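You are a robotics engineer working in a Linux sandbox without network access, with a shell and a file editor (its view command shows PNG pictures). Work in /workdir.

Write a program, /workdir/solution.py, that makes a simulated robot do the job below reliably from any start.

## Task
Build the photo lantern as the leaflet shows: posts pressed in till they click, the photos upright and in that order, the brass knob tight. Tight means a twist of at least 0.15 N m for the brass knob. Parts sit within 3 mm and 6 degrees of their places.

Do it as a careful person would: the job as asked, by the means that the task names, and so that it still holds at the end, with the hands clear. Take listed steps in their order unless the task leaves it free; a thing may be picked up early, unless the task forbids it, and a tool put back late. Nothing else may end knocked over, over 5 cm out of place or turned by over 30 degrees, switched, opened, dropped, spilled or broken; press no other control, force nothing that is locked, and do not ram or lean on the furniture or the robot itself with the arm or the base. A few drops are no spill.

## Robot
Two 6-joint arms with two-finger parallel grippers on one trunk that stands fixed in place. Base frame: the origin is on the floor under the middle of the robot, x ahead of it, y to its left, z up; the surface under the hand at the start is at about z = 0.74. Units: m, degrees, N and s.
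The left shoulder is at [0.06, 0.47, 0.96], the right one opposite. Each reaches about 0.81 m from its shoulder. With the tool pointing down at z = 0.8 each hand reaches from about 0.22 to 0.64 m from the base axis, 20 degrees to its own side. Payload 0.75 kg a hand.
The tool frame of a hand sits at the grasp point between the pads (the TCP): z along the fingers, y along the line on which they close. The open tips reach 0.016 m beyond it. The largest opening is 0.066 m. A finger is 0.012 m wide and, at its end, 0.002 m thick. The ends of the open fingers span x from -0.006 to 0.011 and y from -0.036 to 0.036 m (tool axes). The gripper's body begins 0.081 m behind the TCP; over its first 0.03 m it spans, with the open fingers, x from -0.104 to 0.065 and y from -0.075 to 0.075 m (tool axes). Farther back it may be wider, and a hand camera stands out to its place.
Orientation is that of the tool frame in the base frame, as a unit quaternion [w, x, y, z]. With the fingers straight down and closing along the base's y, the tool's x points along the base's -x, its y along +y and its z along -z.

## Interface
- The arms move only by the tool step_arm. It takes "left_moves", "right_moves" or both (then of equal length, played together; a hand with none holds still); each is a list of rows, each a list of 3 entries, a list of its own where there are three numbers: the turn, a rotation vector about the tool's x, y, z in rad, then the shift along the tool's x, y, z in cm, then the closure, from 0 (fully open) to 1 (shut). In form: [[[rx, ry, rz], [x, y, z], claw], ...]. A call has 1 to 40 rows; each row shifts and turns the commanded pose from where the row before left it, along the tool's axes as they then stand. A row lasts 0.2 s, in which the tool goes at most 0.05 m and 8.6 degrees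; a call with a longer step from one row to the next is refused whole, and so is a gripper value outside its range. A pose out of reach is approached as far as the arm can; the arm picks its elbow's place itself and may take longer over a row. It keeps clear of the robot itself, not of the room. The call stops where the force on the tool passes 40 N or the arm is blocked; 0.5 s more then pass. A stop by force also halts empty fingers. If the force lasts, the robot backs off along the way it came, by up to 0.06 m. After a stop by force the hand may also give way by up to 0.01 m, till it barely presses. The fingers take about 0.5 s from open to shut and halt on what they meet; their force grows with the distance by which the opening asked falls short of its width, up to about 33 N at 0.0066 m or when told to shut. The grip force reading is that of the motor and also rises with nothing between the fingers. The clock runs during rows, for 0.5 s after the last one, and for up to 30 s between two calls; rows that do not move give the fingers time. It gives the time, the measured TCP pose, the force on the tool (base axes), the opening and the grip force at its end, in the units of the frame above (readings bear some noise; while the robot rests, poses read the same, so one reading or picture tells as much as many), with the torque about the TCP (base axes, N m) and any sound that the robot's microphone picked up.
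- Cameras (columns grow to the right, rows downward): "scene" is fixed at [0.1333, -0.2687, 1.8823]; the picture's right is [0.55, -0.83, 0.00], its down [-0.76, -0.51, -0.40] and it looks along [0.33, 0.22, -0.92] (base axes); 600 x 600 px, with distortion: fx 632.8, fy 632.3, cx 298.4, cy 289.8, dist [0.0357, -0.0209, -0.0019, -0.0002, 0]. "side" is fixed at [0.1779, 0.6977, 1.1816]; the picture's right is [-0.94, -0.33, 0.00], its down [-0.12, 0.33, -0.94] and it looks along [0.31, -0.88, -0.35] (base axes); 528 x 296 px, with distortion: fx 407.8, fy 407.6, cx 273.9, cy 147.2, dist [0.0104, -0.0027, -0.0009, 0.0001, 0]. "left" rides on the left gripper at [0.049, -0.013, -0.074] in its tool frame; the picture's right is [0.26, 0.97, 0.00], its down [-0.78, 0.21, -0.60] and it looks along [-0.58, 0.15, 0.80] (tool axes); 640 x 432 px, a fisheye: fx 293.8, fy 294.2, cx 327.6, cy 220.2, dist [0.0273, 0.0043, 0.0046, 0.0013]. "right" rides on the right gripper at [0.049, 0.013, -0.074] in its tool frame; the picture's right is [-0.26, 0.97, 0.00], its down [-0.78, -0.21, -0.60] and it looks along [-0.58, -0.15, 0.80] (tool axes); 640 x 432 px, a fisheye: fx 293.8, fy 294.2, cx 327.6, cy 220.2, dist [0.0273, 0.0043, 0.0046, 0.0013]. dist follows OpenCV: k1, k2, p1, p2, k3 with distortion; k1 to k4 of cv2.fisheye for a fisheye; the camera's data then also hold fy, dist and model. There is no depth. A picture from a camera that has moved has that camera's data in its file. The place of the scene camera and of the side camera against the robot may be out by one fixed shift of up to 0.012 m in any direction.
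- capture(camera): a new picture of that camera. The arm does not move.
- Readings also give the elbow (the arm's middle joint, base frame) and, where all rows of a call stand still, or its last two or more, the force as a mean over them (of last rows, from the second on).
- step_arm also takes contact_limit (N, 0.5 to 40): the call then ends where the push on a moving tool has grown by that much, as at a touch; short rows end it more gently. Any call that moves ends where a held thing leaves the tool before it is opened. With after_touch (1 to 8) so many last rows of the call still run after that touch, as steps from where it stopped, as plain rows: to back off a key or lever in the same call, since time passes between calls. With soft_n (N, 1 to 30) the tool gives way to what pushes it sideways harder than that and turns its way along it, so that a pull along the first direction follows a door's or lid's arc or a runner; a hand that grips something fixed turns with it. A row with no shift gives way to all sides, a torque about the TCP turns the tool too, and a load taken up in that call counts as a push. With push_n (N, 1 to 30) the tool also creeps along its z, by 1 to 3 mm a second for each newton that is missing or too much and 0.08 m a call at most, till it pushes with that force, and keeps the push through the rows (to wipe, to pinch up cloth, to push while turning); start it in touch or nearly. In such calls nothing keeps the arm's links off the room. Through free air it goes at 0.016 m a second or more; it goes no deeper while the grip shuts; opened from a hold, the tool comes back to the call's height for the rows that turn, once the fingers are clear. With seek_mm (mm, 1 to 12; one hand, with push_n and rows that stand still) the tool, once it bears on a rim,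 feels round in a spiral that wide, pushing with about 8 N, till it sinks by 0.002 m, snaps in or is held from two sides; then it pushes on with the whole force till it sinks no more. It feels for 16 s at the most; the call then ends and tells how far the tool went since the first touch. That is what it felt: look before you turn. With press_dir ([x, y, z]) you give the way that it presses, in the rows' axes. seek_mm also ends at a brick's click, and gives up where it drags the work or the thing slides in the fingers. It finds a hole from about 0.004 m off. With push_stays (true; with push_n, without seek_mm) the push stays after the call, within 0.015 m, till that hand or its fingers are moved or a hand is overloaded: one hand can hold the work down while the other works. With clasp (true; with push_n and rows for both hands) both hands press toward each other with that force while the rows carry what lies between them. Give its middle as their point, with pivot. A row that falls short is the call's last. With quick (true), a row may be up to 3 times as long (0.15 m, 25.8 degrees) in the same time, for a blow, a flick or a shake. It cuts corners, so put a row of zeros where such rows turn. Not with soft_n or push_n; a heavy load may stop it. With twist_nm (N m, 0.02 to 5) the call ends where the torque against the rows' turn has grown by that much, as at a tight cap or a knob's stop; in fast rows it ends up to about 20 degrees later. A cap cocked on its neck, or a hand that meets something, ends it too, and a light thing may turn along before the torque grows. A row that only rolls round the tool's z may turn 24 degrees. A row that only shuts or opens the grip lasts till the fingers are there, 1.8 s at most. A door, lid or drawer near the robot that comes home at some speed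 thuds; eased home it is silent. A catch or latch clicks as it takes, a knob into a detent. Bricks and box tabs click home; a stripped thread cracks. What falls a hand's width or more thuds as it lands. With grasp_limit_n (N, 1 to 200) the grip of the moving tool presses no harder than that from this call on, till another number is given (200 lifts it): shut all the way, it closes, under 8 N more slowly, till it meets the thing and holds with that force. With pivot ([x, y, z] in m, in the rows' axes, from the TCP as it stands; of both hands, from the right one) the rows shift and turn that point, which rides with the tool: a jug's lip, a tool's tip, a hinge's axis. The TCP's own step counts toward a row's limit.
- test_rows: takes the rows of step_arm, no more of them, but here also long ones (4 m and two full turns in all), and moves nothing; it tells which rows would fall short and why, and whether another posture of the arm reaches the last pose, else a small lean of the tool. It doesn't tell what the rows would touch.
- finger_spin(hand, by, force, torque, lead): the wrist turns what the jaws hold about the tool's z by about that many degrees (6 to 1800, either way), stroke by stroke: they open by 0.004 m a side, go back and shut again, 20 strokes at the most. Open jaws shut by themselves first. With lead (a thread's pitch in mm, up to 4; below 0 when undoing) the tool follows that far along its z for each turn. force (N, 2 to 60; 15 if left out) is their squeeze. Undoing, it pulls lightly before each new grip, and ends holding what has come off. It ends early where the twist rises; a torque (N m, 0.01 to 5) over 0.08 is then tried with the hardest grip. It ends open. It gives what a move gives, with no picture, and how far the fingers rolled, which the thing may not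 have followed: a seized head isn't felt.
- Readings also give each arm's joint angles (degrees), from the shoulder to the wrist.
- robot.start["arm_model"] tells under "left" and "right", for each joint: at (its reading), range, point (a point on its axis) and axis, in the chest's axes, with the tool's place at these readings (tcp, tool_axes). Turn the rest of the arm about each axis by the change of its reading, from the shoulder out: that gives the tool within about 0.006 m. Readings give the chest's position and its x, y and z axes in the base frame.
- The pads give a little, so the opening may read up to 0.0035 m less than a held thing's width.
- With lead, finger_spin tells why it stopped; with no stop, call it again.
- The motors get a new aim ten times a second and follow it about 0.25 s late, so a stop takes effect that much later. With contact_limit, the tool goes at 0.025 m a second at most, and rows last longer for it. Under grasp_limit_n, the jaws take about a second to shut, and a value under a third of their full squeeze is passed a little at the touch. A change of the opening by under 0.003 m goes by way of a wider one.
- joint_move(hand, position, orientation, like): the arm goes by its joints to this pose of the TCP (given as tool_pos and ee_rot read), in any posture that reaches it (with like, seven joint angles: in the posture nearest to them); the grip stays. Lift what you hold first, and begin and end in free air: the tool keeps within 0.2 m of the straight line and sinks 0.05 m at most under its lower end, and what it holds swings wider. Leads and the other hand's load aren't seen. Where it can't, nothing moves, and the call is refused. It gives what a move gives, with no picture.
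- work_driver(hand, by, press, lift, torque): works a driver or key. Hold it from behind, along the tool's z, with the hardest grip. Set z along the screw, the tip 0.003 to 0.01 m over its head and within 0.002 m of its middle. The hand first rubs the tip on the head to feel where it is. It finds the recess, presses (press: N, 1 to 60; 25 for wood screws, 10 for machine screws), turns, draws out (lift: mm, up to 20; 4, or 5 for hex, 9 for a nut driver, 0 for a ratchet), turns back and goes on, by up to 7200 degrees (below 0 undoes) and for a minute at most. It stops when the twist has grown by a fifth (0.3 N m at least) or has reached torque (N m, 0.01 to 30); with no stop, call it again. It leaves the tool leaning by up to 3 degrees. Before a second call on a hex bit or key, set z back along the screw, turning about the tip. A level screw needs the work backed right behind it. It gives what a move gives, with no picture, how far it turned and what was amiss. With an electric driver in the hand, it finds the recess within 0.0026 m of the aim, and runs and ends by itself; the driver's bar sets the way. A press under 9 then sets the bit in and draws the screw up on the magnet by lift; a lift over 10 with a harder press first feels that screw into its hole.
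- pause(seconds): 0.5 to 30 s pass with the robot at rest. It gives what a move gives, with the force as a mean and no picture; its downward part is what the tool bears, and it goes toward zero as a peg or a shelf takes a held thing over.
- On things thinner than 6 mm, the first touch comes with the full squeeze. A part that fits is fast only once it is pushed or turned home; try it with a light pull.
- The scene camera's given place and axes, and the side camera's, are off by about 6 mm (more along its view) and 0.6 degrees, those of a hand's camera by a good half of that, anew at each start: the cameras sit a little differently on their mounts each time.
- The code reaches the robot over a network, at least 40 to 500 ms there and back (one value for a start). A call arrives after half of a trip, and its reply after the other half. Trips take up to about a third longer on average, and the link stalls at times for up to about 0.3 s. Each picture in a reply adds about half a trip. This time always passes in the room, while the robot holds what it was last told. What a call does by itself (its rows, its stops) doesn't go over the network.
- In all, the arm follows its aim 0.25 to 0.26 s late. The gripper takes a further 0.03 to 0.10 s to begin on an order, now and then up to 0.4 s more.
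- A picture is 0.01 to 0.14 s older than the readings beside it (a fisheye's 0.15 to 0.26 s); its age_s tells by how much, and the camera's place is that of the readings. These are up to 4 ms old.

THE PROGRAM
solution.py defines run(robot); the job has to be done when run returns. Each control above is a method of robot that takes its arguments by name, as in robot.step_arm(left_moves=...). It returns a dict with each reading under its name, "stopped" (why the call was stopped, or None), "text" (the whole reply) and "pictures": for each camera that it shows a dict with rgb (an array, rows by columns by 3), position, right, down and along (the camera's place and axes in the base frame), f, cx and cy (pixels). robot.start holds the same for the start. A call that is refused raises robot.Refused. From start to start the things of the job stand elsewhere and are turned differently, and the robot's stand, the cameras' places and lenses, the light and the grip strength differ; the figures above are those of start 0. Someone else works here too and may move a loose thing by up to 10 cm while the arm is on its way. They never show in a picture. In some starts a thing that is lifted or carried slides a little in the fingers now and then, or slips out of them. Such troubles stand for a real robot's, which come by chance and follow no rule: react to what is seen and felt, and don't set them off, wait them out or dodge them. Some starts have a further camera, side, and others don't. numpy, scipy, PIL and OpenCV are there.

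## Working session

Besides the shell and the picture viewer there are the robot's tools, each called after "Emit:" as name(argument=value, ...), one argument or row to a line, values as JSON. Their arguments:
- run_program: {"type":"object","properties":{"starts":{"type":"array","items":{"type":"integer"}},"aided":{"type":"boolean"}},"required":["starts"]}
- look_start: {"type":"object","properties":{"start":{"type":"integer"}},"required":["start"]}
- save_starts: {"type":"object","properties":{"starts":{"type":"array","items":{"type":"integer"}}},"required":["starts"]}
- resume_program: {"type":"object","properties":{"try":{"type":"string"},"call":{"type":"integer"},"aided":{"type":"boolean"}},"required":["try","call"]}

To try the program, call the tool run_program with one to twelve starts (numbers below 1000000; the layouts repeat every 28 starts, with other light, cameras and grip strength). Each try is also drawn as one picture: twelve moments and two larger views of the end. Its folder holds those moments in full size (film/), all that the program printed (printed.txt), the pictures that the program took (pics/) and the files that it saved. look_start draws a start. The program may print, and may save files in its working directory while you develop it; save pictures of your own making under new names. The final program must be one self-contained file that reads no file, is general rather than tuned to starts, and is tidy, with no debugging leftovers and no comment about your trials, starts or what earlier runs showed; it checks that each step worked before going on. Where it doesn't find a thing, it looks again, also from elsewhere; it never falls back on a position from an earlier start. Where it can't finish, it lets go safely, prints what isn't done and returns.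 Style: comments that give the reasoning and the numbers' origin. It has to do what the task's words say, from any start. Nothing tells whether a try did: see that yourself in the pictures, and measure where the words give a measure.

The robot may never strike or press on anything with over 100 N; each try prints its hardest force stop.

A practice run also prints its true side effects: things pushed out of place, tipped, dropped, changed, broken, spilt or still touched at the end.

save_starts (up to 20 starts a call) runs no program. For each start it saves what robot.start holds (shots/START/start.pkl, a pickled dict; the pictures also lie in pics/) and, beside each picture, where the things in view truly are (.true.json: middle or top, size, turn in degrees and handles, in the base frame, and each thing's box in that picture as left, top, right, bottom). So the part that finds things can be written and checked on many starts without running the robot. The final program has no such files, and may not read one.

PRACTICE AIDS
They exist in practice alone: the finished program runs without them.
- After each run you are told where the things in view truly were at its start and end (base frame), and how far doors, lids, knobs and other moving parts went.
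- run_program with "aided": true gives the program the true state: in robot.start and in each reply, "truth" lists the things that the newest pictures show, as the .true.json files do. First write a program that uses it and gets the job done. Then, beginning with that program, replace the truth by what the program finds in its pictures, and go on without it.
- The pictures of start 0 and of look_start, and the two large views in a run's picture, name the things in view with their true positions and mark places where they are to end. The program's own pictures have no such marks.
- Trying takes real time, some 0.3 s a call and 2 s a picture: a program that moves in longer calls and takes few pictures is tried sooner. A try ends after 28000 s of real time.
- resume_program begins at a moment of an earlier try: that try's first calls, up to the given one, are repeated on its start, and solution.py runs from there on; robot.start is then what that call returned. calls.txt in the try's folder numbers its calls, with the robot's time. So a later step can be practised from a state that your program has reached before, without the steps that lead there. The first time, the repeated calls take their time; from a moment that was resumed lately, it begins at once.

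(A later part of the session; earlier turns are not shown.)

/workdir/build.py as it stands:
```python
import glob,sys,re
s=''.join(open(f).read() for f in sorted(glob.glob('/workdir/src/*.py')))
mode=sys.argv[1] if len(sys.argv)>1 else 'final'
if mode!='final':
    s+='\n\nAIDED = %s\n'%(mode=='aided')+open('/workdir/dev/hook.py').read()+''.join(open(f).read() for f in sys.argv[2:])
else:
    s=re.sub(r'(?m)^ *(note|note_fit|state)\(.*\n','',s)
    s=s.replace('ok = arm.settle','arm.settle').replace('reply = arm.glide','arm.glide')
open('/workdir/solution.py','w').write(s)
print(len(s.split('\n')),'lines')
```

Emit:
run_program(
  starts=[20,23,46,11,3,6],
  aided=true,
)

```text
start 20: the program ran to its end; ended at 210 s after 82 calls; force stops 0; side effects: none; picture: runs/029_start20/film.png
truly, at the start (base frame, m): weighted lantern base middle [0.383, -0.056, 0.764], turned -64.0 degrees; flameless votive middle [0.539, -0.386, 0.782], turned -40.0 degrees; spring photo middle [0.492, 0.065, 0.799], turned -90.0 degrees; summer photo middle [0.607, 0.19, 0.799], turned -90.0 degrees; autumn photo middle [0.492, 0.19, 0.799], turned -90.0 degrees; winter photo middle [0.607, 0.065, 0.799], turned -90.0 degrees; roof deck middle [0.403, 0.163, 0.78], turned -19.0 degrees; pitched roof middle [0.361, -0.226, 0.766], turned -92.0 degrees; roof cowl middle [0.464, -0.281, 0.755], turned -7.0 degrees; grooved post middle [0.605, -0.21, 0.812], turned -90.0 degrees; grooved post middle [0.605, -0.27, 0.812], turned -90.0 degrees; grooved post middle [0.605, -0.33, 0.812], turned -90.0 degrees; grooved post middle [0.605, -0.39, 0.812], turned -90.0 degrees; brass knob middle [0.304, -0.34, 0.759], turned 155.0 degrees; yellow baby t-shirt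 middle [0.553, -0.978, 0.765], its own corners (two of the hem, then the upper outer ends) [[0.509, -0.957, 0.746], [0.541, -0.961, 0.747], [0.491, -0.948, 0.748], [0.584, -1.032, 0.746]], the middle of its top edge [0.561, -0.909, 0.747], 28% lying open; linen basket middle [0.545, -0.97, 0.757], turned -90.0 degrees
truly, at the end (base frame, m): weighted lantern base middle [0.383, -0.056, 0.764], turned -64.0 degrees; flameless votive middle [0.539, -0.386, 0.782], turned -40.0 degrees; spring photo middle [0.492, 0.065, 0.799], turned -90.0 degrees; summer photo middle [0.607, 0.19, 0.799], turned -90.0 degrees; autumn photo middle [0.492, 0.19, 0.799], turned -90.0 degrees; winter photo middle [0.607, 0.065, 0.799], turned -90.0 degrees; roof deck middle [0.403, 0.163, 0.78], turned -19.0 degrees; pitched roof middle [0.361, -0.226, 0.766], turned -92.0 degrees; roof cowl middle [0.381, -0.509, 0.746], turned 170.0 degrees; grooved post middle [0.605, -0.21, 0.812], turned -90.0 degrees; grooved post middle [0.605, -0.27, 0.812], turned -90.0 degrees; grooved post middle [0.605, -0.33, 0.812], turned -90.0 degrees; grooved post middle [0.605, -0.39, 0.812], turned -90.0 degrees; brass knob middle [0.304, -0.34, 0.759], turned 155.0 degrees
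real 443 cpu 60 MB 335

start 23: the program ran to its end; ended at 311 s after 104 calls; force stops 0; side effects: none; picture: runs/029_start23/film.png
truly, at the start (base frame, m): weighted lantern base middle [0.341, 0.081, 0.764], turned -9.0 degrees; flameless votive middle [0.324, -0.078, 0.782], turned 164.0 degrees; spring photo middle [0.442, 0.165, 0.799], turned -90.0 degrees; summer photo middle [0.557, 0.29, 0.799], turned -90.0 degrees; autumn photo middle [0.442, 0.29, 0.799], turned -90.0 degrees; winter photo middle [0.557, 0.165, 0.799], turned -90.0 degrees; roof deck middle [0.321, 0.243, 0.78], turned 14.0 degrees; pitched roof middle [0.458, -0.312, 0.766], turned 175.0 degrees; roof cowl middle [0.361, -0.311, 0.755], turned 4.0 degrees; grooved post middle [0.555, -0.11, 0.812], turned -90.0 degrees; grooved post middle [0.555, -0.17, 0.812], turned -90.0 degrees; grooved post middle [0.555, -0.23, 0.812], turned -90.0 degrees; grooved post middle [0.555, -0.29, 0.812], turned -90.0 degrees; brass knob middle [0.671, -0.23, 0.75], turned -165.0 degrees; lantern project board middle [0.42, 0.015, 0.751], turned -90.0 degrees; lantern leaflet middle [0.723, 0.029, 0.873], turned -90.0 degrees
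truly, at the end (base frame, m): weighted lantern base middle [0.341, 0.081, 0.764], turned -9.0 degrees; flameless votive middle [0.324, -0.078, 0.782], turned 164.0 degrees; spring photo middle [0.442, 0.165, 0.799], turned -90.0 degrees; summer photo middle [0.557, 0.29, 0.799], turned -90.0 degrees; autumn photo middle [0.442, 0.29, 0.799], turned -90.0 degrees; winter photo middle [0.557, 0.165, 0.799], turned -90.0 degrees; roof deck middle [0.321, 0.243, 0.78], turned 14.0 degrees; pitched roof middle [0.458, -0.312, 0.766], turned 175.0 degrees; roof cowl middle [0.299, -0.252, 0.755], turned -71.0 degrees; grooved post middle [0.555, -0.11, 0.812], turned -90.0 degrees; grooved post middle [0.555, -0.17, 0.812], turned -90.0 degrees; grooved post middle [0.555, -0.23, 0.812], turned -90.0 degrees; grooved post middle [0.555, -0.29, 0.812], turned -90.0 degrees; brass knob middle [0.671, -0.23, 0.75], turned -165.0 degrees; lantern project board middle [0.42, 0.015, 0.751], turned -90.0 degrees
real 474 cpu 79 MB 352

start 46: the program ran to its end; ended at 219 s after 83 calls; force stops 0; side effects: none; picture: runs/029_start46/film.png
truly, at the start (base frame, m): weighted lantern base middle [0.407, -0.028, 0.764], turned 137.0 degrees; flameless votive middle [0.624, 0.021, 0.782], turned 150.0 degrees; spring photo middle [0.492, 0.115, 0.799], turned -90.0 degrees; summer photo middle [0.607, 0.24, 0.799], turned -90.0 degrees; autumn photo middle [0.492, 0.24, 0.799], turned -90.0 degrees; winter photo middle [0.607, 0.115, 0.799], turned -90.0 degrees; roof deck middle [0.359, 0.133, 0.78], turned 88.0 degrees; pitched roof middle [0.359, -0.293, 0.766], turned 92.0 degrees; roof cowl middle [0.712, -0.364, 0.746], turned -52.0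 degrees; grooved post middle [0.605, -0.16, 0.812], turned -90.0 degrees; grooved post middle [0.605, -0.22, 0.812], turned -90.0 degrees; grooved post middle [0.605, -0.28, 0.812], turned -90.0 degrees; grooved post middle [0.605, -0.34, 0.812], turned -90.0 degrees; brass knob middle [0.476, -0.359, 0.759], turned 38.0 degrees; lantern project board middle [0.47, -0.035, 0.751], turned -90.0 degrees
truly, at the end (base frame, m): weighted lantern base middle [0.407, -0.028, 0.764], turned 137.0 degrees; flameless votive middle [0.624, 0.021, 0.782], turned 150.0 degrees; spring photo middle [0.492, 0.115, 0.799], turned -90.0 degrees; summer photo middle [0.607, 0.24, 0.799], turned -90.0 degrees; autumn photo middle [0.492, 0.24, 0.799], turned -90.0 degrees; winter photo middle [0.607, 0.115, 0.799], turned -90.0 degrees; roof deck middle [0.359, 0.133, 0.78], turned 88.0 degrees; pitched roof middle [0.359, -0.293, 0.766], turned 92.0 degrees; roof cowl middle [0.477, -0.237, 0.755], turned -93.0 degrees; grooved post middle [0.605, -0.16, 0.812], turned -90.0 degrees; grooved post middle [0.605, -0.22, 0.812], turned -90.0 degrees; grooved post middle [0.605, -0.28, 0.812], turned -90.0 degrees; grooved post middle [0.605, -0.34, 0.812], turned -90.0 degrees; brass knob middle [0.476, -0.359, 0.759], turned 38.0 degrees; lantern project board middle [0.47, -0.035, 0.751], turned -90.0 degrees; lantern leaflet middle [0.763, 0.033, 0.873], turned -90.0 degrees
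real 459 cpu 61 MB 349

start 11: the program ran to its end; ended at 277 s after 92 calls; force stops 0; side effects: none; picture: runs/029_start11/film.png
truly, at the start (base frame, m): weighted lantern base middle [0.537, 0.004, 0.764], turned -132.0 degrees; flameless votive middle [0.321, -0.106, 0.782], turned 108.0 degrees; spring photo middle [0.492, 0.156, 0.799], turned -91.0 degrees; summer photo middle [0.609, 0.279, 0.799], turned -91.0 degrees; autumn photo middle [0.494, 0.281, 0.799], turned -91.0 degrees; winter photo middle [0.607, 0.154, 0.799], turned -91.0 degrees; roof deck middle [0.362, 0.264, 0.78], turned -169.0 degrees; pitched roof middle [0.347, -0.22, 0.766], turned -23.0 degrees; roof cowl middle [0.333, 0.045, 0.755], turned 48.0 degrees; grooved post middle [0.601, -0.121, 0.812], turned -91.0 degrees; grooved post middle [0.6, -0.181, 0.812], turned -91.0 degrees; grooved post middle [0.599, -0.241, 0.812], turned -91.0 degrees; grooved post middle [0.598, -0.301, 0.812], turned -91.0 degrees; brass knob middle [0.487, -0.343, 0.759], turned 103.0 degrees; lantern project board middle [0.468, 0.006, 0.751], turned -91.0 degrees
truly, at the end (base frame, m): weighted lantern base middle [0.537, 0.004, 0.764], turned -132.0 degrees; flameless votive middle [0.321, -0.106, 0.782], turned 108.0 degrees; spring photo middle [0.492, 0.156, 0.799], turned -91.0 degrees; summer photo middle [0.609, 0.279, 0.799], turned -91.0 degrees; autumn photo middle [0.494, 0.281, 0.799], turned -91.0 degrees; winter photo middle [0.607, 0.154, 0.799], turned -91.0 degrees; roof deck middle [0.362, 0.264, 0.78], turned -169.0 degrees; pitched roof middle [0.347, -0.22, 0.766], turned -23.0 degrees; roof cowl middle [0.354, 0.042, 0.755], turned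 161.0 degrees; grooved post middle [0.601, -0.121, 0.812], turned -91.0 degrees; grooved post middle [0.6, -0.181, 0.812], turned -91.0 degrees; grooved post middle [0.599, -0.241, 0.812], turned -91.0 degrees; grooved post middle [0.598, -0.301, 0.812], turned -91.0 degrees; brass knob middle [0.487, -0.343, 0.759], turned 103.0 degrees; lantern project board middle [0.468, 0.006, 0.751], turned -91.0 degrees; yellow baby t-shirt middle [0.553, -0.878, 0.765], its own corners (two of the hem, then the upper outer ends) [[0.509, -0.857, 0.746], [0.541, -0.861, 0.747], [0.491, -0.848, 0.748], [0.584, -0.932, 0.746]], the middle of its top edge [0.561, -0.809, 0.747], 28% lying open
real 490 cpu 65 MB 342

start 3: the program ran to its end; ended at 235 s after 90 calls; force stops 0; side effects: none; picture: runs/029_start3/film.png
truly, at the start (base frame, m): weighted lantern base middle [0.51, -0.035, 0.764], turned -90.0 degrees; flameless votive middle [0.599, -0.429, 0.773], turned 64.0 degrees; spring photo middle [0.492, 0.115, 0.799], turned -90.0 degrees; summer photo middle [0.607, 0.24, 0.799], turned -90.0 degrees; autumn photo middle [0.492, 0.24, 0.799], turned -90.0 degrees; winter photo middle [0.607, 0.115, 0.799], turned -90.0 degrees; roof deck middle [0.343, 0.126, 0.78], turned -4.0 degrees; pitched roof middle [0.404, -0.354, 0.766], turned 90.0 degrees; roof cowl middle [0.502, -0.172, 0.755], turned -78.0 degrees; grooved post middle [0.605, -0.16, 0.812], turned -90.0 degrees; grooved post middle [0.605, -0.22, 0.812], turned -90.0 degrees; grooved post middle [0.605, -0.28, 0.812], turned -90.0 degrees; grooved post middle [0.605, -0.34, 0.812], turned -90.0 degrees; brass knob middle [0.313, -0.081, 0.759], turned -10.0 degrees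; lantern project board middle [0.47, -0.035, 0.751], turned -90.0 degrees; yellow baby t-shirt middle [0.553, -0.928, 0.765], its own corners (two of the hem, then the upper outer ends) [[0.509, -0.907, 0.746], [0.541, -0.911, 0.747], [0.491, -0.898, 0.748], [0.584, -0.982, 0.746]], the middle of its top edge [0.561, -0.859, 0.747], 28% lying open
truly, at the end (base frame, m): weighted lantern base middle [0.51, -0.035, 0.764], turned -90.0 degrees; flameless votive middle [0.599, -0.429, 0.773], turned 64.0 degrees; spring photo middle [0.492, 0.115, 0.799], turned -90.0 degrees; summer photo middle [0.607, 0.24, 0.799], turned -90.0 degrees; autumn photo middle [0.492, 0.24, 0.799], turned -90.0 degrees; winter photo middle [0.607, 0.115, 0.799], turned -90.0 degrees; roof deck middle [0.343, 0.126, 0.78], turned -4.0 degrees; pitched roof middle [0.404, -0.354, 0.766], turned 90.0 degrees; roof cowl middle [0.478, -0.205, 0.755], turned 13.0 degrees; grooved post middle [0.605, -0.16, 0.812], turned -90.0 degrees; grooved post middle [0.605, -0.22, 0.812], turned -90.0 degrees; grooved post middle [0.605, -0.28, 0.812], turned -90.0 degrees; grooved post middle [0.605, -0.34, 0.812], turned -90.0 degrees; brass knob middle [0.313, -0.081, 0.759], turned -10.0 degrees; lantern project board middle [0.47, -0.035, 0.751], turned -90.0 degrees; lantern leaflet middle [0.764, 0.014, 0.873], turned -88.0 degrees
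real 469 cpu 59 MB 345

start 6: the program ran to its end; ended at 199 s after 84 calls; force stops 0; side effects: none; picture: runs/029_start6/film.png
truly, at the start (base frame, m): weighted lantern base middle [0.338, 0.059, 0.764], turned 174.0 degrees; flameless votive middle [0.339, -0.073, 0.782], turned 138.0 degrees; spring photo middle [0.442, 0.165, 0.799], turned -90.0 degrees; summer photo middle [0.557, 0.29, 0.799], turned -90.0 degrees; autumn photo middle [0.442, 0.29, 0.799], turned -90.0 degrees; winter photo middle [0.557, 0.165, 0.799], turned -90.0 degrees; roof deck middle [0.333, 0.257, 0.78], turned -109.0 degrees; pitched roof middle [0.299, -0.222, 0.766], turned -38.0 degrees; roof cowl middle [0.698, -0.263, 0.746], turned -148.0 degrees; grooved post middle [0.555, -0.11, 0.812], turned -90.0 degrees; grooved post middle [0.555, -0.17, 0.812], turned -90.0 degrees; grooved post middle [0.555, -0.23, 0.812], turned -90.0 degrees; grooved post middle [0.555, -0.29, 0.812], turned -90.0 degrees; brass knob middle [0.562, 0.008, 0.759], turned -19.0 degrees; yellow baby t-shirt middle [0.504, -0.878, 0.765], its own corners (two of the hem, then the upper outer ends) [[0.459, -0.857, 0.746], [0.491, -0.861, 0.747], [0.442, -0.848, 0.748], [0.534, -0.932, 0.746]], the middle of its top edge [0.511, -0.809, 0.747], 28% lying open; linen basket middle [0.495, -0.87, 0.757], turned -90.0 degrees
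truly, at the end (base frame, m): weighted lantern base middle [0.338, 0.059, 0.764], turned 174.0 degrees; flameless votive middle [0.339, -0.073, 0.782], turned 138.0 degrees; spring photo middle [0.442, 0.165, 0.799], turned -90.0 degrees; summer photo middle [0.557, 0.29, 0.799], turned -90.0 degrees; autumn photo middle [0.442, 0.29, 0.799], turned -90.0 degrees; winter photo middle [0.557, 0.165, 0.799], turned -90.0 degrees; roof deck middle [0.333, 0.257, 0.78], turned -109.0 degrees; pitched roof middle [0.299, -0.222, 0.766], turned -38.0 degrees; roof cowl middle [0.378, -0.402, 0.746], turned -125.0 degrees; grooved post middle [0.555, -0.11, 0.812], turned -90.0 degrees; grooved post middle [0.555, -0.17, 0.812], turned -90.0 degrees; grooved post middle [0.555, -0.23, 0.812], turned -90.0 degrees; grooved post middle [0.555, -0.29, 0.812], turned -90.0 degrees; brass knob middle [0.562, 0.008, 0.759], turned -19.0 degrees; linen basket middle [0.495, -0.87, 0.757], turned -90.0 degrees; yellow baby t-shirt middle [0.504, -0.878, 0.765], its own corners (two of the hem, then the upper outer ends) [[0.459, -0.857, 0.746], [0.491, -0.861, 0.747], [0.442, -0.848, 0.748], [0.534, -0.932, 0.746]], the middle of its top edge [0.511, -0.809, 0.747], 28% lying open
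real 385 cpu 61 MB 351
```

```bash
cd /workdir; python3 build.py dev; for n in 20 23 46 11 3 6; do echo == $n; grep -E "TRUTH|TROUBLE|MOVE|Error" runs/029_start$n/log.txt | cut -c1-110 | sed 's/  */ /g'| head -20; done
```

```text
2509 lines
== 20
MOVE cowl [ 458. -288. 749.] [ 388. -491. 767.] 0 110
TROUBLE in set-up the cowl isn't where it was
TRUTH cowl ([0.405, -0.511, 0.746], 180) [ 399. -515. 744.] 180 False
MOVE cowl [ 399. -516. 750.] [ 388. -491. 764.] 180 70
TROUBLE 71 the cowl isn't where it was
TRUTH cowl ([0.381, -0.509, 0.746], 0) [ 393. -488. 766.] 70 True
TRUTH cowl ([0.381, -0.509, 0.746], 0) [ 374. -515. 745.] 0 False
TRUTH cowl ([0.381, -0.509, 0.746], 0) [ 374. -515. 745.] 0 False
== 23
MOVE cowl [ 361. -317. 749.] [ 295. -241. 776.] 0 110
TROUBLE in set-up stopped in row 10 (right hand): the held thing left the tool; the commanded pose is now the 
MOVE cowl [ 363. -315. 748.] [ 295. -241. 776.] 0 110
TROUBLE in set-up the cowl isn't where it was
TRUTH cowl ([0.297, -0.264, 0.755], 180) [ 296. -269. 753.] 180 False
MOVE cowl [ 296. -269. 759.] [ 295. -241. 773.] 180 70
TROUBLE 93 the cowl isn't where it was
TRUTH cowl ([0.299, -0.252, 0.755], 0) [ 295. -235. 775.] 70 True
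TRUTH cowl ([0.299, -0.252, 0.755], 0) [ 299. -258. 755.] 0 False
TRUTH cowl ([0.299, -0.252, 0.755], 0) [ 299. -258. 755.] 0 False
== 46
MOVE cowl [ 717. -376. 740.] [ 374. -472. 767.] 0 110
TROUBLE in set-up the cowl isn't where it was
TRUTH cowl ([0.404, -0.493, 0.746], 180) [ 410. -504. 745.] 179 False
MOVE cowl [ 410. -504. 751.] [ 500. -247. 773.] 179 70
TROUBLE 72 the cowl isn't where it was
TRUTH cowl ([0.477, -0.237, 0.755], 0) [ 506. -248. 775.] 70 True
TRUTH cowl ([0.477, -0.237, 0.755], 0) [ 483. -249. 755.] 0 False
TRUTH cowl ([0.477, -0.237, 0.755], 0) [ 483. -249. 755.] 0 False
== 11
MOVE cowl [328. 38. 749.] [337. 1. 776.] 0 110
TROUBLE in set-up the cowl isn't where it was
TRUTH cowl ([0.345, 0.036, 0.755], 180) [340. 30. 753.] 180 False
MOVE cowl [340. 30. 759.] [338. 51. 773.] 180 70
TROUBLE 81 the cowl isn't where it was
TRUTH cowl ([0.354, 0.042, 0.755], 0) [333. 54. 775.] 70 True
TRUTH cowl ([0.354, 0.042, 0.755], 0) [348. 34. 754.] 0 False
TRUTH cowl ([0.354, 0.042, 0.755], 0) [348. 34. 754.] 0 False
== 3
MOVE cowl [ 500. -170. 749.] [ 468. -182. 776.] 0 110
TROUBLE in set-up the cowl isn't where it was
TRUTH cowl ([0.47, -0.211, 0.755], 180) [ 469. -208. 753.] 180 False
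MOVE cowl [ 469. -208. 759.] [ 492. -208. 773.] 180 70
TROUBLE 80 the cowl isn't where it was
TRUTH cowl ([0.478, -0.205, 0.755], 0) [ 498. -208. 775.] 70 True
TRUTH cowl ([0.478, -0.205, 0.755], 0) [ 476. -202. 754.] 0 False
TRUTH cowl ([0.478, -0.205, 0.755], 0) [ 476. -202. 754.] 0 False
== 6
MOVE cowl [ 706. -260. 740.] [ 379. -384. 767.] 0 110
TROUBLE in set-up the cowl isn't where it was
TRUTH cowl ([0.393, -0.418, 0.746], 180) [ 404. -415. 744.] 180 False
MOVE cowl [ 404. -415. 750.] [ 404. -384. 764.] 180 70
TROUBLE 73 the cowl isn't where it was
TRUTH cowl ([0.378, -0.402, 0.746], 0) [ 407. -379. 766.] 70 True
TRUTH cowl ([0.378, -0.402, 0.746], 0) [ 388. -400. 745.] 0 False
TRUTH cowl ([0.378, -0.402, 0.746], 0) [ 388. -400. 745.] 0 False
```

Emit:
run_program(
  starts=[28,31,33,34,36,41,43,45],
)

```text
start 28: the program ran to its end; ended at 1381 s after 687 calls; force stops 0; side effects: none; picture: runs/030_start28/film.png
truly, at the start (base frame, m): weighted lantern base middle [0.547, -0.025, 0.764], turned -47.0 degrees; flameless votive middle [0.59, -0.426, 0.773], turned -114.0 degrees; spring photo middle [0.492, 0.115, 0.799], turned -90.0 degrees; summer photo middle [0.607, 0.24, 0.799], turned -90.0 degrees; autumn photo middle [0.492, 0.24, 0.799], turned -90.0 degrees; winter photo middle [0.607, 0.115, 0.799], turned -90.0 degrees; roof deck middle [0.366, 0.113, 0.78], turned 75.0 degrees; pitched roof middle [0.37, -0.245, 0.766], turned -90.0 degrees; roof cowl middle [0.412, -0.377, 0.755], turned -135.0 degrees; grooved post middle [0.605, -0.16, 0.812], turned -90.0 degrees; grooved post middle [0.605, -0.22, 0.812], turned -90.0 degrees; grooved post middle [0.605, -0.28, 0.812], turned -90.0 degrees; grooved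 post middle [0.605, -0.34, 0.812], turned -90.0 degrees; brass knob middle [0.39, -0.153, 0.759], turned 114.0 degrees; lantern project board middle [0.47, -0.035, 0.751], turned -90.0 degrees
truly, at the end (base frame, m): weighted lantern base middle [0.365, -0.048, 0.764], turned -16.0 degrees; flameless votive middle [0.365, -0.047, 0.807], turned -39.0 degrees; spring photo middle [0.378, -0.005, 0.829], turned -16.0 degrees; summer photo middle [0.323, -0.036, 0.829], turned -106.0 degrees; autumn photo middle [0.353, -0.092, 0.829], turned -16.0 degrees; winter photo middle [0.409, -0.06, 0.829], turned -106.0 degrees; roof deck middle [0.365, -0.048, 0.912], turned 73.0 degrees; pitched roof middle [0.366, -0.048, 0.908], turned -17.0 degrees; roof cowl middle [0.366, -0.048, 0.931], turned -81.0 degrees; grooved post middle [0.421, -0.017, 0.828], turned -17.0 degrees; grooved post middle [0.335, 0.008, 0.828], turned -17.0 degrees; grooved post middle [0.396, -0.103, 0.828], turned -16.0 degrees; grooved post middle [0.31, -0.079, 0.828], turned -17.0 degrees; brass knob middle [0.365, -0.048, 0.947], turned 74.0 degrees; yellow baby t-shirt middle [0.554, -0.928, 0.765], its own corners (two of the hem, then the upper outer ends) [[0.509, -0.907, 0.746], [0.541, -0.911, 0.747], [0.492, -0.898, 0.748], [0.584, -0.982, 0.746]], the middle of its top edge [0.561, -0.859, 0.747], 28% lying open; linen basket middle [0.545, -0.92, 0.757], turned -90.0 degrees
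The lantern is built.
real 2791 cpu 225 MB 336

start 31: the program ran to its end; ended at 1312 s after 688 calls; force stops 0; side effects: none; picture: runs/030_start31/film.png
truly, at the start (base frame, m): weighted lantern base middle [0.51, -0.035, 0.764], turned -90.0 degrees; flameless votive middle [0.599, -0.429, 0.773], turned 64.0 degrees; spring photo middle [0.492, 0.115, 0.799], turned -90.0 degrees; summer photo middle [0.607, 0.24, 0.799], turned -90.0 degrees; autumn photo middle [0.492, 0.24, 0.799], turned -90.0 degrees; winter photo middle [0.607, 0.115, 0.799], turned -90.0 degrees; roof deck middle [0.343, 0.126, 0.78], turned -4.0 degrees; pitched roof middle [0.404, -0.354, 0.766], turned 90.0 degrees; roof cowl middle [0.502, -0.172, 0.755], turned -78.0 degrees; grooved post middle [0.605, -0.16, 0.812], turned -90.0 degrees; grooved post middle [0.605, -0.22, 0.812], turned -90.0 degrees; grooved post middle [0.605, -0.28, 0.812], turned -90.0 degrees; grooved post middle [0.605, -0.34, 0.812], turned -90.0 degrees; brass knob middle [0.313, -0.081, 0.759], turned -10.0 degrees; lantern project board middle [0.47, -0.035, 0.751], turned -90.0 degrees
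truly, at the end (base frame, m): weighted lantern base middle [0.365, -0.019, 0.764], turned -98.0 degrees; flameless votive middle [0.365, -0.019, 0.807], turned 146.0 degrees; spring photo middle [0.41, -0.026, 0.829], turned -98.0 degrees; summer photo middle [0.371, 0.025, 0.829], turned -8.0 degrees; autumn photo middle [0.321, -0.013, 0.829], turned -98.0 degrees; winter photo middle [0.359, -0.064, 0.829], turned -8.0 degrees; roof deck middle [0.365, -0.019, 0.912], turned -9.0 degrees; pitched roof middle [0.365, -0.019, 0.908], turned 171.0 degrees; roof cowl middle [0.365, -0.02, 0.931], turned -32.0 degrees; grooved post middle [0.416, 0.019, 0.828], turned -8.0 degrees; grooved post middle [0.326, 0.032, 0.828], turned -9.0 degrees; grooved post middle [0.403, -0.07, 0.828], turned -8.0 degrees; grooved post middle [0.314, -0.057, 0.828], turned -8.0 degrees; brass knob middle [0.365, -0.019, 0.947], turned -77.0 degrees; yellow baby t-shirt middle [0.553, -0.928, 0.765], its own corners (two of the hem, then the upper outer ends) [[0.509, -0.907, 0.746], [0.541, -0.911, 0.747], [0.491, -0.898, 0.748], [0.584, -0.982, 0.746]], the middle of its top edge [0.561, -0.859, 0.747], 28% lying open; linen basket middle [0.545, -0.92, 0.757], turned -90.0 degrees
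The lantern is built.
real 2595 cpu 222 MB 357

start 33: the program ran to its end; ended at 1438 s after 772 calls; force stops 0; side effects: none; picture: runs/030_start33/film.png
truly, at the start (base frame, m): weighted lantern base middle [0.413, 0.067, 0.764], turned -84.0 degrees; flameless votive middle [0.406, -0.357, 0.782], turned -90.0 degrees; spring photo middle [0.494, 0.113, 0.799], turned -90.0 degrees; summer photo middle [0.608, 0.239, 0.799], turned -90.0 degrees; autumn photo middle [0.493, 0.238, 0.799], turned -90.0 degrees; winter photo middle [0.609, 0.114, 0.799], turned -90.0 degrees; roof deck middle [0.378, 0.274, 0.78], turned -141.0 degrees; pitched roof middle [0.475, -0.099, 0.766], turned 137.0 degrees; roof cowl middle [0.544, -0.249, 0.755], turned -111.0 degrees; grooved post middle [0.607, -0.161, 0.812], turned -90.0 degrees; grooved post middle [0.607, -0.221, 0.812], turned -90.0 degrees; grooved post middle [0.607, -0.281, 0.812], turned -90.0 degrees; grooved post middle [0.607, -0.341, 0.812], turned -90.0 degrees; brass knob middle [0.321, -0.142, 0.759], turned 76.0 degrees; yellow baby t-shirt middle [0.553, -0.928, 0.765], its own corners (two of the hem, then the upper outer ends) [[0.509, -0.907, 0.746], [0.541, -0.911, 0.747], [0.491, -0.898, 0.748], [0.584, -0.982, 0.746]], the middle of its top edge [0.561, -0.859, 0.747], 28% lying open; linen basket middle [0.545, -0.92, 0.757], turned -90.0 degrees
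truly, at the end (base frame, m): weighted lantern base middle [0.367, -0.032, 0.764], turned -104.0 degrees; flameless votive middle [0.368, -0.031, 0.807], turned -29.0 degrees; spring photo middle [0.379, 0.011, 0.829], turned -14.0 degrees; summer photo middle [0.324, -0.021, 0.829], turned -104.0 degrees; autumn photo middle [0.356, -0.076, 0.829], turned -14.0 degrees; winter photo middle [0.411, -0.043, 0.829], turned -104.0 degrees; roof deck middle [0.367, -0.032, 0.912], turned 165.0 degrees; pitched roof middle [0.367, -0.032, 0.908], turned 165.0 degrees; roof cowl middle [0.367, -0.032, 0.931], turned -69.0 degrees; grooved post middle [0.422, 0.001, 0.828], turned -15.0 degrees; grooved post middle [0.335, 0.023, 0.828], turned -15.0 degrees; grooved post middle [0.4, -0.086, 0.828], turned -15.0 degrees; grooved post middle [0.313, -0.064, 0.828], turned -15.0 degrees; brass knob middle [0.367, -0.032, 0.947], turned 174.0 degrees; yellow baby t-shirt middle [0.553, -0.928, 0.765], its own corners (two of the hem, then the upper outer ends) [[0.509, -0.907, 0.746], [0.541, -0.911, 0.747], [0.491, -0.898, 0.748], [0.584, -0.982, 0.746]], the middle of its top edge [0.561, -0.859, 0.747], 28% lying open; linen basket middle [0.545, -0.92, 0.757], turned -90.0 degrees
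The lantern is built.
real 2763 cpu 233 MB 338

start 34: the program ran to its end; ended at 1718 s after 720 calls; force stops 0; side effects: none; picture: runs/030_start34/film.png
truly, at the start (base frame, m): weighted lantern base middle [0.338, 0.059, 0.764], turned 174.0 degrees; flameless votive middle [0.339, -0.073, 0.782], turned 138.0 degrees; spring photo middle [0.442, 0.165, 0.799], turned -90.0 degrees; summer photo middle [0.557, 0.29, 0.799], turned -90.0 degrees; autumn photo middle [0.442, 0.29, 0.799], turned -90.0 degrees; winter photo middle [0.557, 0.165, 0.799], turned -90.0 degrees; roof deck middle [0.333, 0.257, 0.78], turned -109.0 degrees; pitched roof middle [0.299, -0.222, 0.766], turned -38.0 degrees; roof cowl middle [0.697, -0.263, 0.746], turned -148.0 degrees; grooved post middle [0.555, -0.11, 0.812], turned -90.0 degrees; grooved post middle [0.555, -0.17, 0.812], turned -90.0 degrees; grooved post middle [0.555, -0.23, 0.812], turned -90.0 degrees; grooved post middle [0.555, -0.29, 0.812], turned -90.0 degrees; brass knob middle [0.562, 0.008, 0.759], turned -19.0 degrees; yellow baby t-shirt middle [0.503, -0.878, 0.765], its own corners (two of the hem, then the upper outer ends) [[0.459, -0.857, 0.746], [0.491, -0.861, 0.747], [0.441, -0.848, 0.748], [0.534, -0.932, 0.746]], the middle of its top edge [0.511, -0.809, 0.747], 28% lying open; linen basket middle [0.495, -0.87, 0.757], turned -90.0 degrees
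truly, at the end (base frame, m): weighted lantern base middle [0.331, 0.02, 0.764], turned 164.0 degrees; flameless votive middle [0.331, 0.021, 0.807], turned 92.0 degrees; spring photo middle [0.374, 0.008, 0.829], turned -105.0 degrees; summer photo middle [0.343, 0.064, 0.829], turned -16.0 degrees; autumn photo middle [0.288, 0.032, 0.829], turned -106.0 degrees; winter photo middle [0.319, -0.023, 0.829], turned -15.0 degrees; roof deck middle [0.331, 0.02, 0.912], turned -107.0 degrees; pitched roof middle [0.33, 0.02, 0.908], turned -17.0 degrees; roof cowl middle [0.33, 0.02, 0.931], turned -107.0 degrees; grooved post middle [0.386, 0.051, 0.828], turned -16.0 degrees; grooved post middle [0.299, 0.076, 0.828], turned -16.0 degrees; grooved post middle [0.362, -0.035, 0.828], turned -16.0 degrees; grooved post middle [0.275, -0.011, 0.828], turned -16.0 degrees; brass knob middle [0.331, 0.02, 0.947], turned 146.0 degrees; yellow baby t-shirt middle [0.503, -0.878, 0.765], its own corners (two of the hem, then the upper outer ends) [[0.459, -0.857, 0.746], [0.491, -0.861, 0.747], [0.441, -0.848, 0.748], [0.534, -0.932, 0.746]], the middle of its top edge [0.511, -0.809, 0.747], 28% lying open; linen basket middle [0.495, -0.87, 0.757], turned -90.0 degrees
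The lantern is built.
real 3037 cpu 242 MB 331

start 36: the program ran to its end; ended at 1472 s after 748 calls; force stops 0; side effects: none; picture: runs/030_start36/film.png
truly, at the start (base frame, m): weighted lantern base middle [0.355, 0.048, 0.764], turned -92.0 degrees; flameless votive middle [0.541, -0.112, 0.782], turned 46.0 degrees; spring photo middle [0.492, 0.165, 0.799], turned -90.0 degrees; summer photo middle [0.607, 0.29, 0.799], turned -90.0 degrees; autumn photo middle [0.492, 0.29, 0.799], turned -90.0 degrees; winter photo middle [0.607, 0.165, 0.799], turned -90.0 degrees; roof deck middle [0.377, 0.297, 0.78], turned 73.0 degrees; pitched roof middle [0.339, -0.091, 0.766], turned -90.0 degrees; roof cowl middle [0.486, 0.052, 0.755], turned -143.0 degrees; grooved post middle [0.605, -0.11, 0.812], turned -90.0 degrees; grooved post middle [0.605, -0.17, 0.812], turned -90.0 degrees; grooved post middle [0.605, -0.23, 0.812], turned -90.0 degrees; grooved post middle [0.605, -0.29, 0.812], turned -90.0 degrees; brass knob middle [0.361, -0.26, 0.759], turned 55.0 degrees; yellow baby t-shirt middle [0.553, -0.878, 0.765], its own corners (two of the hem, then the upper outer ends) [[0.509, -0.857, 0.746], [0.541, -0.861, 0.747], [0.491, -0.848, 0.748], [0.584, -0.932, 0.746]], the middle of its top edge [0.561, -0.809, 0.747], 28% lying open; lantern project board middle [0.47, 0.015, 0.751], turned -90.0 degrees
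truly, at the end (base frame, m): weighted lantern base middle [0.376, -0.026, 0.764], turned -89.0 degrees; flameless votive middle [0.376, -0.026, 0.807], turned 106.0 degrees; spring photo middle [0.421, -0.025, 0.829], turned -89.0 degrees; summer photo middle [0.375, 0.018, 0.829], turned 1.0 degrees; autumn photo middle [0.331, -0.027, 0.829], turned -89.0 degrees; winter photo middle [0.377, -0.071, 0.829], turned 1.0 degrees; roof deck middle [0.376, -0.026, 0.912], turned 0.0 degrees; pitched roof middle [0.376, -0.026, 0.908], turned 180.0 degrees; roof cowl middle [0.376, -0.026, 0.931], turned -149.0 degrees; grooved post middle [0.42, 0.02, 0.828], turned 0.0 degrees; grooved post middle [0.33, 0.018, 0.828], turned 1.0 degrees; grooved post middle [0.421, -0.07, 0.828], turned 0.0 degrees; grooved post middle [0.331, -0.072, 0.828], turned 0.0 degrees; brass knob middle [0.376, -0.026, 0.947], turned -105.0 degrees; yellow baby t-shirt middle [0.553, -0.878, 0.765], its own corners (two of the hem, then the upper outer ends) [[0.509, -0.857, 0.746], [0.541, -0.861, 0.747], [0.491, -0.848, 0.748], [0.584, -0.932, 0.746]], the middle of its top edge [0.561, -0.809, 0.747], 28% lying open; linen basket middle [0.545, -0.87, 0.757], turned -90.0 degrees
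fit the cowl: stopped in row 9 (left hand): the held thing left the tool; the commanded pose is now the measured one
fit the knob: stopped in row 39 (right hand): the held thing left the tool; the commanded pose is now the measured one
The lantern is built.
real 2925 cpu 249 MB 369

start 41: the program ran to its end; ended at 2068 s after 998 calls; force stops 0; side effects: none; picture: runs/030_start41/film.png
truly, at the start (base frame, m): weighted lantern base middle [0.371, 0.116, 0.764], turned 85.0 degrees; flameless votive middle [0.399, -0.028, 0.782], turned -176.0 degrees; spring photo middle [0.492, 0.115, 0.799], turned -90.0 degrees; summer photo middle [0.607, 0.24, 0.799], turned -90.0 degrees; autumn photo middle [0.492, 0.24, 0.799], turned -90.0 degrees; winter photo middle [0.607, 0.115, 0.799], turned -90.0 degrees; roof deck middle [0.385, 0.286, 0.78], turned -158.0 degrees; pitched roof middle [0.423, -0.31, 0.766], turned 157.0 degrees; roof cowl middle [0.517, -0.191, 0.755], turned 82.0 degrees; grooved post middle [0.605, -0.16, 0.812], turned -90.0 degrees; grooved post middle [0.605, -0.22, 0.812], turned -90.0 degrees; grooved post middle [0.605, -0.28, 0.812], turned -90.0 degrees; grooved post middle [0.605, -0.34, 0.812], turned -90.0 degrees; brass knob middle [0.336, -0.033, 0.759], turned 26.0 degrees; lantern project board middle [0.47, -0.035, 0.751], turned -90.0 degrees; lantern leaflet middle [0.769, 0.02, 0.873], turned -88.0 degrees
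truly, at the end (base frame, m): weighted lantern base middle [0.362, 0.053, 0.764], turned 96.0 degrees; flameless votive middle [0.362, 0.053, 0.807], turned -140.0 degrees; spring photo middle [0.407, 0.057, 0.829], turned -84.0 degrees; summer photo middle [0.357, 0.097, 0.829], turned 6.0 degrees; autumn photo middle [0.317, 0.048, 0.829], turned -84.0 degrees; winter photo middle [0.366, 0.008, 0.829], turned 6.0 degrees; roof deck middle [0.362, 0.053, 0.912], turned -175.0 degrees; pitched roof middle [0.361, 0.053, 0.908], turned -86.0 degrees; roof cowl middle [0.362, 0.053, 0.931], turned 160.0 degrees; grooved post middle [0.402, 0.102, 0.828], turned 6.0 degrees; grooved post middle [0.312, 0.093, 0.828], turned 6.0 degrees; grooved post middle [0.411, 0.013, 0.828], turned 6.0 degrees; grooved post middle [0.321, 0.004, 0.828], turned 5.0 degrees; brass knob middle [0.362, 0.053, 0.947], turned -110.0 degrees; yellow baby t-shirt middle [0.554, -0.928, 0.765], its own corners (two of the hem, then the upper outer ends) [[0.509, -0.907, 0.746], [0.541, -0.911, 0.747], [0.492, -0.898, 0.748], [0.584, -0.982, 0.746]], the middle of its top edge [0.561, -0.859, 0.747], 28% lying open; linen basket middle [0.545, -0.92, 0.757], turned -90.0 degrees
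fit the knob: stopped in row 10 (left hand): the held thing left the tool; the commanded pose is now the measured one
tighten the knob: the knob doesn't come tight
The lantern is built.
real 4595 cpu 252 MB 337

start 43: the program ran to its end; ended at 353 s after 136 calls; force stops 0; side effects: none; picture: runs/030_start43/film.png
truly, at the start (base frame, m): weighted lantern base middle [0.461, -0.047, 0.764], turned 2.0 degrees; flameless votive middle [0.489, 0.261, 0.782], turned -95.0 degrees; spring photo middle [0.442, 0.265, 0.799], turned -90.0 degrees; summer photo middle [0.557, 0.39, 0.799], turned -90.0 degrees; autumn photo middle [0.442, 0.39, 0.799], turned -90.0 degrees; winter photo middle [0.557, 0.265, 0.799], turned -90.0 degrees; roof deck middle [0.336, 0.386, 0.78], turned -135.0 degrees; pitched roof middle [0.343, -0.184, 0.766], turned -170.0 degrees; roof cowl middle [0.277, 0.159, 0.755], turned 88.0 degrees; grooved post middle [0.555, -0.01, 0.812], turned -90.0 degrees; grooved post middle [0.555, -0.07, 0.812], turned -90.0 degrees; grooved post middle [0.555, -0.13, 0.812], turned -90.0 degrees; grooved post middle [0.555, -0.19, 0.812], turned -90.0 degrees; brass knob middle [0.312, 0.06, 0.759], turned -177.0 degrees; yellow baby t-shirt middle [0.504, -0.778, 0.765], its own corners (two of the hem, then the upper outer ends) [[0.459, -0.757, 0.746], [0.491, -0.761, 0.747], [0.442, -0.748, 0.748], [0.534, -0.832, 0.746]], the middle of its top edge [0.511, -0.709, 0.747], 28% lying open; linen basket middle [0.495, -0.77, 0.757], turned -90.0 degrees
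truly, at the end (base frame, m): weighted lantern base middle [0.316, 0.043, 0.764], turned -15.0 degrees; flameless votive middle [0.489, 0.261, 0.782], turned -95.0 degrees; spring photo middle [0.442, 0.265, 0.799], turned -90.0 degrees; summer photo middle [0.557, 0.39, 0.799], turned -90.0 degrees; autumn photo middle [0.442, 0.39, 0.799], turned -90.0 degrees; winter photo middle [0.557, 0.265, 0.799], turned -90.0 degrees; roof deck middle [0.336, 0.386, 0.78], turned -135.0 degrees; pitched roof middle [0.343, -0.184, 0.766], turned -170.0 degrees; roof cowl middle [0.277, 0.159, 0.755], turned 88.0 degrees; grooved post middle [0.371, 0.075, 0.828], turned -15.0 degrees; grooved post middle [0.301, 0.165, 0.771], turned -15.0 degrees; grooved post middle [0.555, -0.13, 0.812], turned -90.0 degrees; grooved post middle [0.555, -0.19, 0.812], turned -90.0 degrees; brass knob middle [0.321, 0.565, 0.75], turned -103.0 degrees; lantern project board middle [0.42, 0.115, 0.751], turned -90.0 degrees; lantern leaflet middle [0.72, 0.101, 0.873], turned -93.0 degrees
fit the post: stopped in row 1 (right hand): the held thing left the tool; the commanded pose is now the measured one
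ion.py", line 58, in carry
    return points @ a[:3, :3].T + a[:3, 3]
                    ~^^^^^^^^
TypeError: 'NoneType' object is not subscriptable

real 704 cpu 124 MB 321

start 45: the program ran to its end; ended at 830 s after 210 calls; force stops 0; side effects: none; picture: runs/030_start45/film.png
truly, at the start (base frame, m): weighted lantern base middle [0.547, -0.027, 0.764], turned 77.0 degrees; flameless votive middle [0.418, -0.118, 0.782], turned 167.0 degrees; spring photo middle [0.492, 0.115, 0.799], turned -90.0 degrees; summer photo middle [0.607, 0.24, 0.799], turned -90.0 degrees; autumn photo middle [0.492, 0.24, 0.799], turned -90.0 degrees; winter photo middle [0.607, 0.115, 0.799], turned -90.0 degrees; roof deck middle [0.363, 0.219, 0.78], turned 97.0 degrees; pitched roof middle [0.346, -0.287, 0.766], turned -176.0 degrees; roof cowl middle [0.483, -0.401, 0.751], turned 126.0 degrees; grooved post middle [0.605, -0.16, 0.812], turned -90.0 degrees; grooved post middle [0.605, -0.22, 0.812], turned -90.0 degrees; grooved post middle [0.605, -0.28, 0.812], turned -90.0 degrees; grooved post middle [0.605, -0.34, 0.812], turned -90.0 degrees; brass knob middle [0.339, -0.091, 0.759], turned -43.0 degrees; lantern project board middle [0.47, -0.035, 0.751], turned -90.0 degrees
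truly, at the end (base frame, m): weighted lantern base middle [0.519, -0.101, 0.764], turned 77.0 degrees; flameless votive middle [0.418, -0.118, 0.782], turned 167.0 degrees; spring photo middle [0.492, 0.115, 0.799], turned -90.0 degrees; summer photo middle [0.607, 0.24, 0.799], turned -90.0 degrees; autumn photo middle [0.492, 0.24, 0.799], turned -90.0 degrees; winter photo middle [0.607, 0.115, 0.799], turned -90.0 degrees; roof deck middle [0.363, 0.219, 0.78], turned 97.0 degrees; pitched roof middle [0.346, -0.287, 0.766], turned -176.0 degrees; roof cowl middle [0.483, -0.401, 0.751], turned 126.0 degrees; grooved post middle [0.605, -0.16, 0.812], turned -90.0 degrees; grooved post middle [0.605, -0.22, 0.812], turned -90.0 degrees; grooved post middle [0.605, -0.28, 0.812], turned -90.0 degrees; grooved post middle [0.605, -0.34, 0.812], turned -90.0 degrees; brass knob middle [0.339, -0.091, 0.759], turned -43.0 degrees; yellow baby t-shirt middle [0.553, -0.928, 0.765], its own corners (two of the hem, then the upper outer ends) [[0.509, -0.907, 0.746], [0.541, -0.911, 0.747], [0.491, -0.898, 0.748], [0.584, -0.982, 0.746]], the middle of its top edge [0.561, -0.859, 0.747], 28% lying open; linen basket middle [0.545, -0.92, 0.757], turned -90.0 degrees
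bring the base within reach: the base isn't where it was
bring the base within reach: the base isn't where it was
bring the base within reach: the base isn't where it was
bring the base within reach: the base isn't where it was
bring the base within reach: the base isn't where it was
bring the base within reach: the base isn't where it was
bring the base within reach: the base isn't where it was
bring the base within reach: the base isn't where it was
Not done: bring the base within reach, fit the post, fit the post, fit the post, fit the post, fit the votive, fit the green photo, fit the blue photo, fit the orange photo, fit the white photo, fit the deck, fit the roof, fit the cowl, fit the knob, tighten the knob
real 1364 cpu 385 MB 383
```

```bash
cd /workdir; tail -32 runs/030_start43/log.txt | cut -c1-200; echo =====; grep -vE "travel|found (roof|deck|cowl|knob|votive)" runs/030_start45/log.txt | cut -c1-190 | head -50
```

```text
   #105 sink -5.5 [ 2.1 -0.2 -0.4] [-0.1 -0.7 -0. ] [-0.8 -3.2  6.7] ['heard: snap']
PART post 0.12
TAKE post ('right', 30) 108
   travel right 0.04 0 0.0 17 [0.02 0.01]
  #110 t308 look r [-0.5 -0.6  0.1] [-0.1  0.  -0.1] 0.76  POS=0.77/175 1.4s
  #113 t314 look r [0.5 0.3 0.3] [-0.  -0.1  0.1] 0.77  POS=0.72/266 1.4s
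   width 0.019
  #125 t332 look r [0.1 0.3 0.6] [ 0. -0.  0.] POS=0.70/259 0.77  1.4s seen [ 0.1 -0.1 -0.8] [ 0.1 -0.4  0. ]
BRING post 0.0 0.0
   travel right 0.13 0 0.0 23 [0.01 0.01]
  #128 t341 look r [-0.3 -0.4 -1. ] [0.1 0.1 0. ] POS=0.66/260 0.68  BAS=0.74/414 1.5s seen [-0.   0.   0.1] [-0.   0.1 -0.1]
  #132 t347 look r [-0.3 -0.2 -0.6] [-0.1  0.   0. ] POS=0.23/116 0.67  BAS=0.74/401 1.7s seen [0. 0. 0.] [0. 0. 0.]
TROUBLE 134 fit the post stopped in row 1 (right hand): the held thing left the tool; the commanded pose is now the measured one 
Traceback (most recent call last):
  File "solution.py", line 2503, in run
    _run(Spy(robot))
  File "solution.py", line 2383, in run
    Builder(robot).build()
  File "solution.py", line 2365, in build
    self.free_hands()
  File "solution.py", line 2143, in free_hands
    if self.room(arm, arm.tool, arm.width, q=arm.q) < ROOM:
  File "solution.py", line 1645, in room
    least = mover.distance(obstacle, least) if least > 0 else least
  File "solution.py", line 271, in distance
    if norm(self.middle - other.middle) > self.radius + other.radius + enough:
  File "solution.py", line 256, in middle
    return carry(self.pose, sum(self.shape.box) / 2)
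  File "solution.py", line 58, in carry
    return points @ a[:3, :3].T + a[:3, 3]
TypeError: 'NoneType' object is not subscriptable

=====
   found base 0.45 [356. 224. 764.] 0
  #4 t20 look r [-1.9  6.7 -0.1] [-1.  -1.3  0.7] 0.67  1.4s
  #7 t27 look l [-0.2 11.5 -5.4] [ 2.5  0.9 -1.5] 0.44 bas:0.32/119 BAS=0.33/128 1.4s
   found base 0.23 [362. 232. 764.] 0
  #10 t36 look r [ 0.1  2.1 -0.5] [-0.3  0.1 -0. ] 0.60 bas:0.33/75 BAS=0.32/76 1.7s
  #13 t44 look l [-0.7 -2.5  5.3] [0.6 0.8 0.3] 0.51 bas:0.29/125 BAS=0.32/133 1.7s
   close up 4.0 ('right', array([532., -45., 841.]), np.float64(0.1))
  #16 t52 look r [-1.2  0.6  0.7] [ 0.3 -0.2  0.2] 0.59  1.4s
   close deck [520. -89. 776.] {np.float64(0.0): 0.19, np.float64(10.0): 0.21, np.float64(20.0): 0.22}
   close up 4.2 ('right', array([ 506., -101.,  837.]), np.float64(0.2))
  #19 t64 look r [ 0.1 -0.8  0.2] [ 0.1 -0.1 -0. ] 0.58  1.2s
   close deck [521. -90. 777.] {np.float64(20.0): 0.2}
  #23 t79 look r [-0.  -0.1 -0.1] [-0.   0.1  0. ] 0.55 bas:0.29/145 BAS=0.39/157 1.5s
   close up 3.9 ('right', array([518., -81., 841.]), np.float64(0.1))
  #26 t92 look r [0.4 0.1 0.3] [-0.1 -0.   0. ] 0.56  0.2s
   close deck [524. -90. 780.] {np.float64(0.0): 0.3}
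   close up 3.9 ('right', array([ 487., -102.,  832.]), np.float64(0.2))
  #29 t104 look r [-0.1 -0.6  0.1] [ 0. -0. -0.] 0.51  0.2s
   close deck [526. -89. 779.] {np.float64(0.0): 0.25}
   close up 3.7 ('right', array([ 310., -728.,  832.]), np.float64(0.1))
  #32 t119 look r [-0.2  0.3 -0.3] [ 0.1  0.1 -0.1] 0.00  0.0s
   close deck [ 571. -727.  771.] {np.float64(0.0): 0.16, np.float64(10.0): 0.17}
  #36 t131 look l [-2.9  0.6 -0. ] [ 0.1  0.4 -0. ] 0.53 bas:0.19/153 BAS=0.30/155 1.9s
  #40 t147 look r [0.  0.3 0.4] [-0.  -0.1  0.1] 0.58  0.2s
   close up 4.9 ('right', array([ 471., -114.,  886.]), np.float64(0.1))
  #43 t155 look r [-0.1 -0.4 -0.5] [-0.   0.1 -0. ] 0.59  0.2s
   close deck [513. -99. 780.] {np.float64(0.0): 0.3}
   close up 5.0 ('right', array([ 444., -111.,  869.]), np.float64(0.2))
  #46 t164 look r [-0.1  0.1  0. ] [ 0.  -0.1  0. ] 0.58  0.2s
   close deck [515. -99. 781.] {np.float64(0.0): 0.27}
  #50 t180 look l [-0.3  0.5  0.3] [-0. -0. -0.] 0.42 boa:0.35/433 0.2s
TAKES {'whi': 2.3}
SPOT 13.0 (array([364.,  48.]), 7, [])
TAKE base ('left', 10) 51
  #53 t209 look l [ 0.3 -0.2 -0.8] [-0.  0.  0.] 0.40 bas:0.09/255 pos:0.39/25 dec:0.13/37 BAS=0.17/325 DEC=0.32/61 2.0s
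TROUBLE 54 bring the base within reach the base isn't where it was 
   found base 0.45 [356. 224. 764.] 0
   close up 3.9 ('right', array([505., -90., 841.]), np.float64(0.1))
  #60 t234 look r [-0.3 -0.3 -0.5] [-0.1  0.  -0. ] 0.55  0.2s
   close deck [526. -89. 780.] {np.float64(0.0): 0.29}
   close up 3.9 ('right', array([ 488., -101.,  833.]), np.float64(0.2))
  #63 t246 look r [-0.1 -0.   0.2] [ 0.  -0.1  0. ] 0.52  0.1s
   close deck [525. -89. 780.] {np.float64(0.0): 0.25}
  #66 t255 look r [-0.3  0.1 -0.4] [-0.1  0.1  0.1] 0.66  0.2s
   close up 3.7 ('right', array([ 320., -743.,  832.]), np.float64(0.1))
  #69 t264 look r [ 0.3 -0.5  0.2] [-0.  0. -0.] 0.00  0.0s
   close deck [ 528. -730.  771.] {np.float64(0.0): 0.16}
  #72 t271 look l [-0.2  0.2  0.7] [-0.1 -0.  -0.1] 0.40 bas:0.28/144 BAS=0.30/158 1.4s
   found base 0.19 [352. 230. 764.] 0
  #75 t282 look r [-0.1  0.5  0.3] [-0.   0.   0.1] 0.60 bas:0.32/74 BAS=0.31/75 1.5s
```

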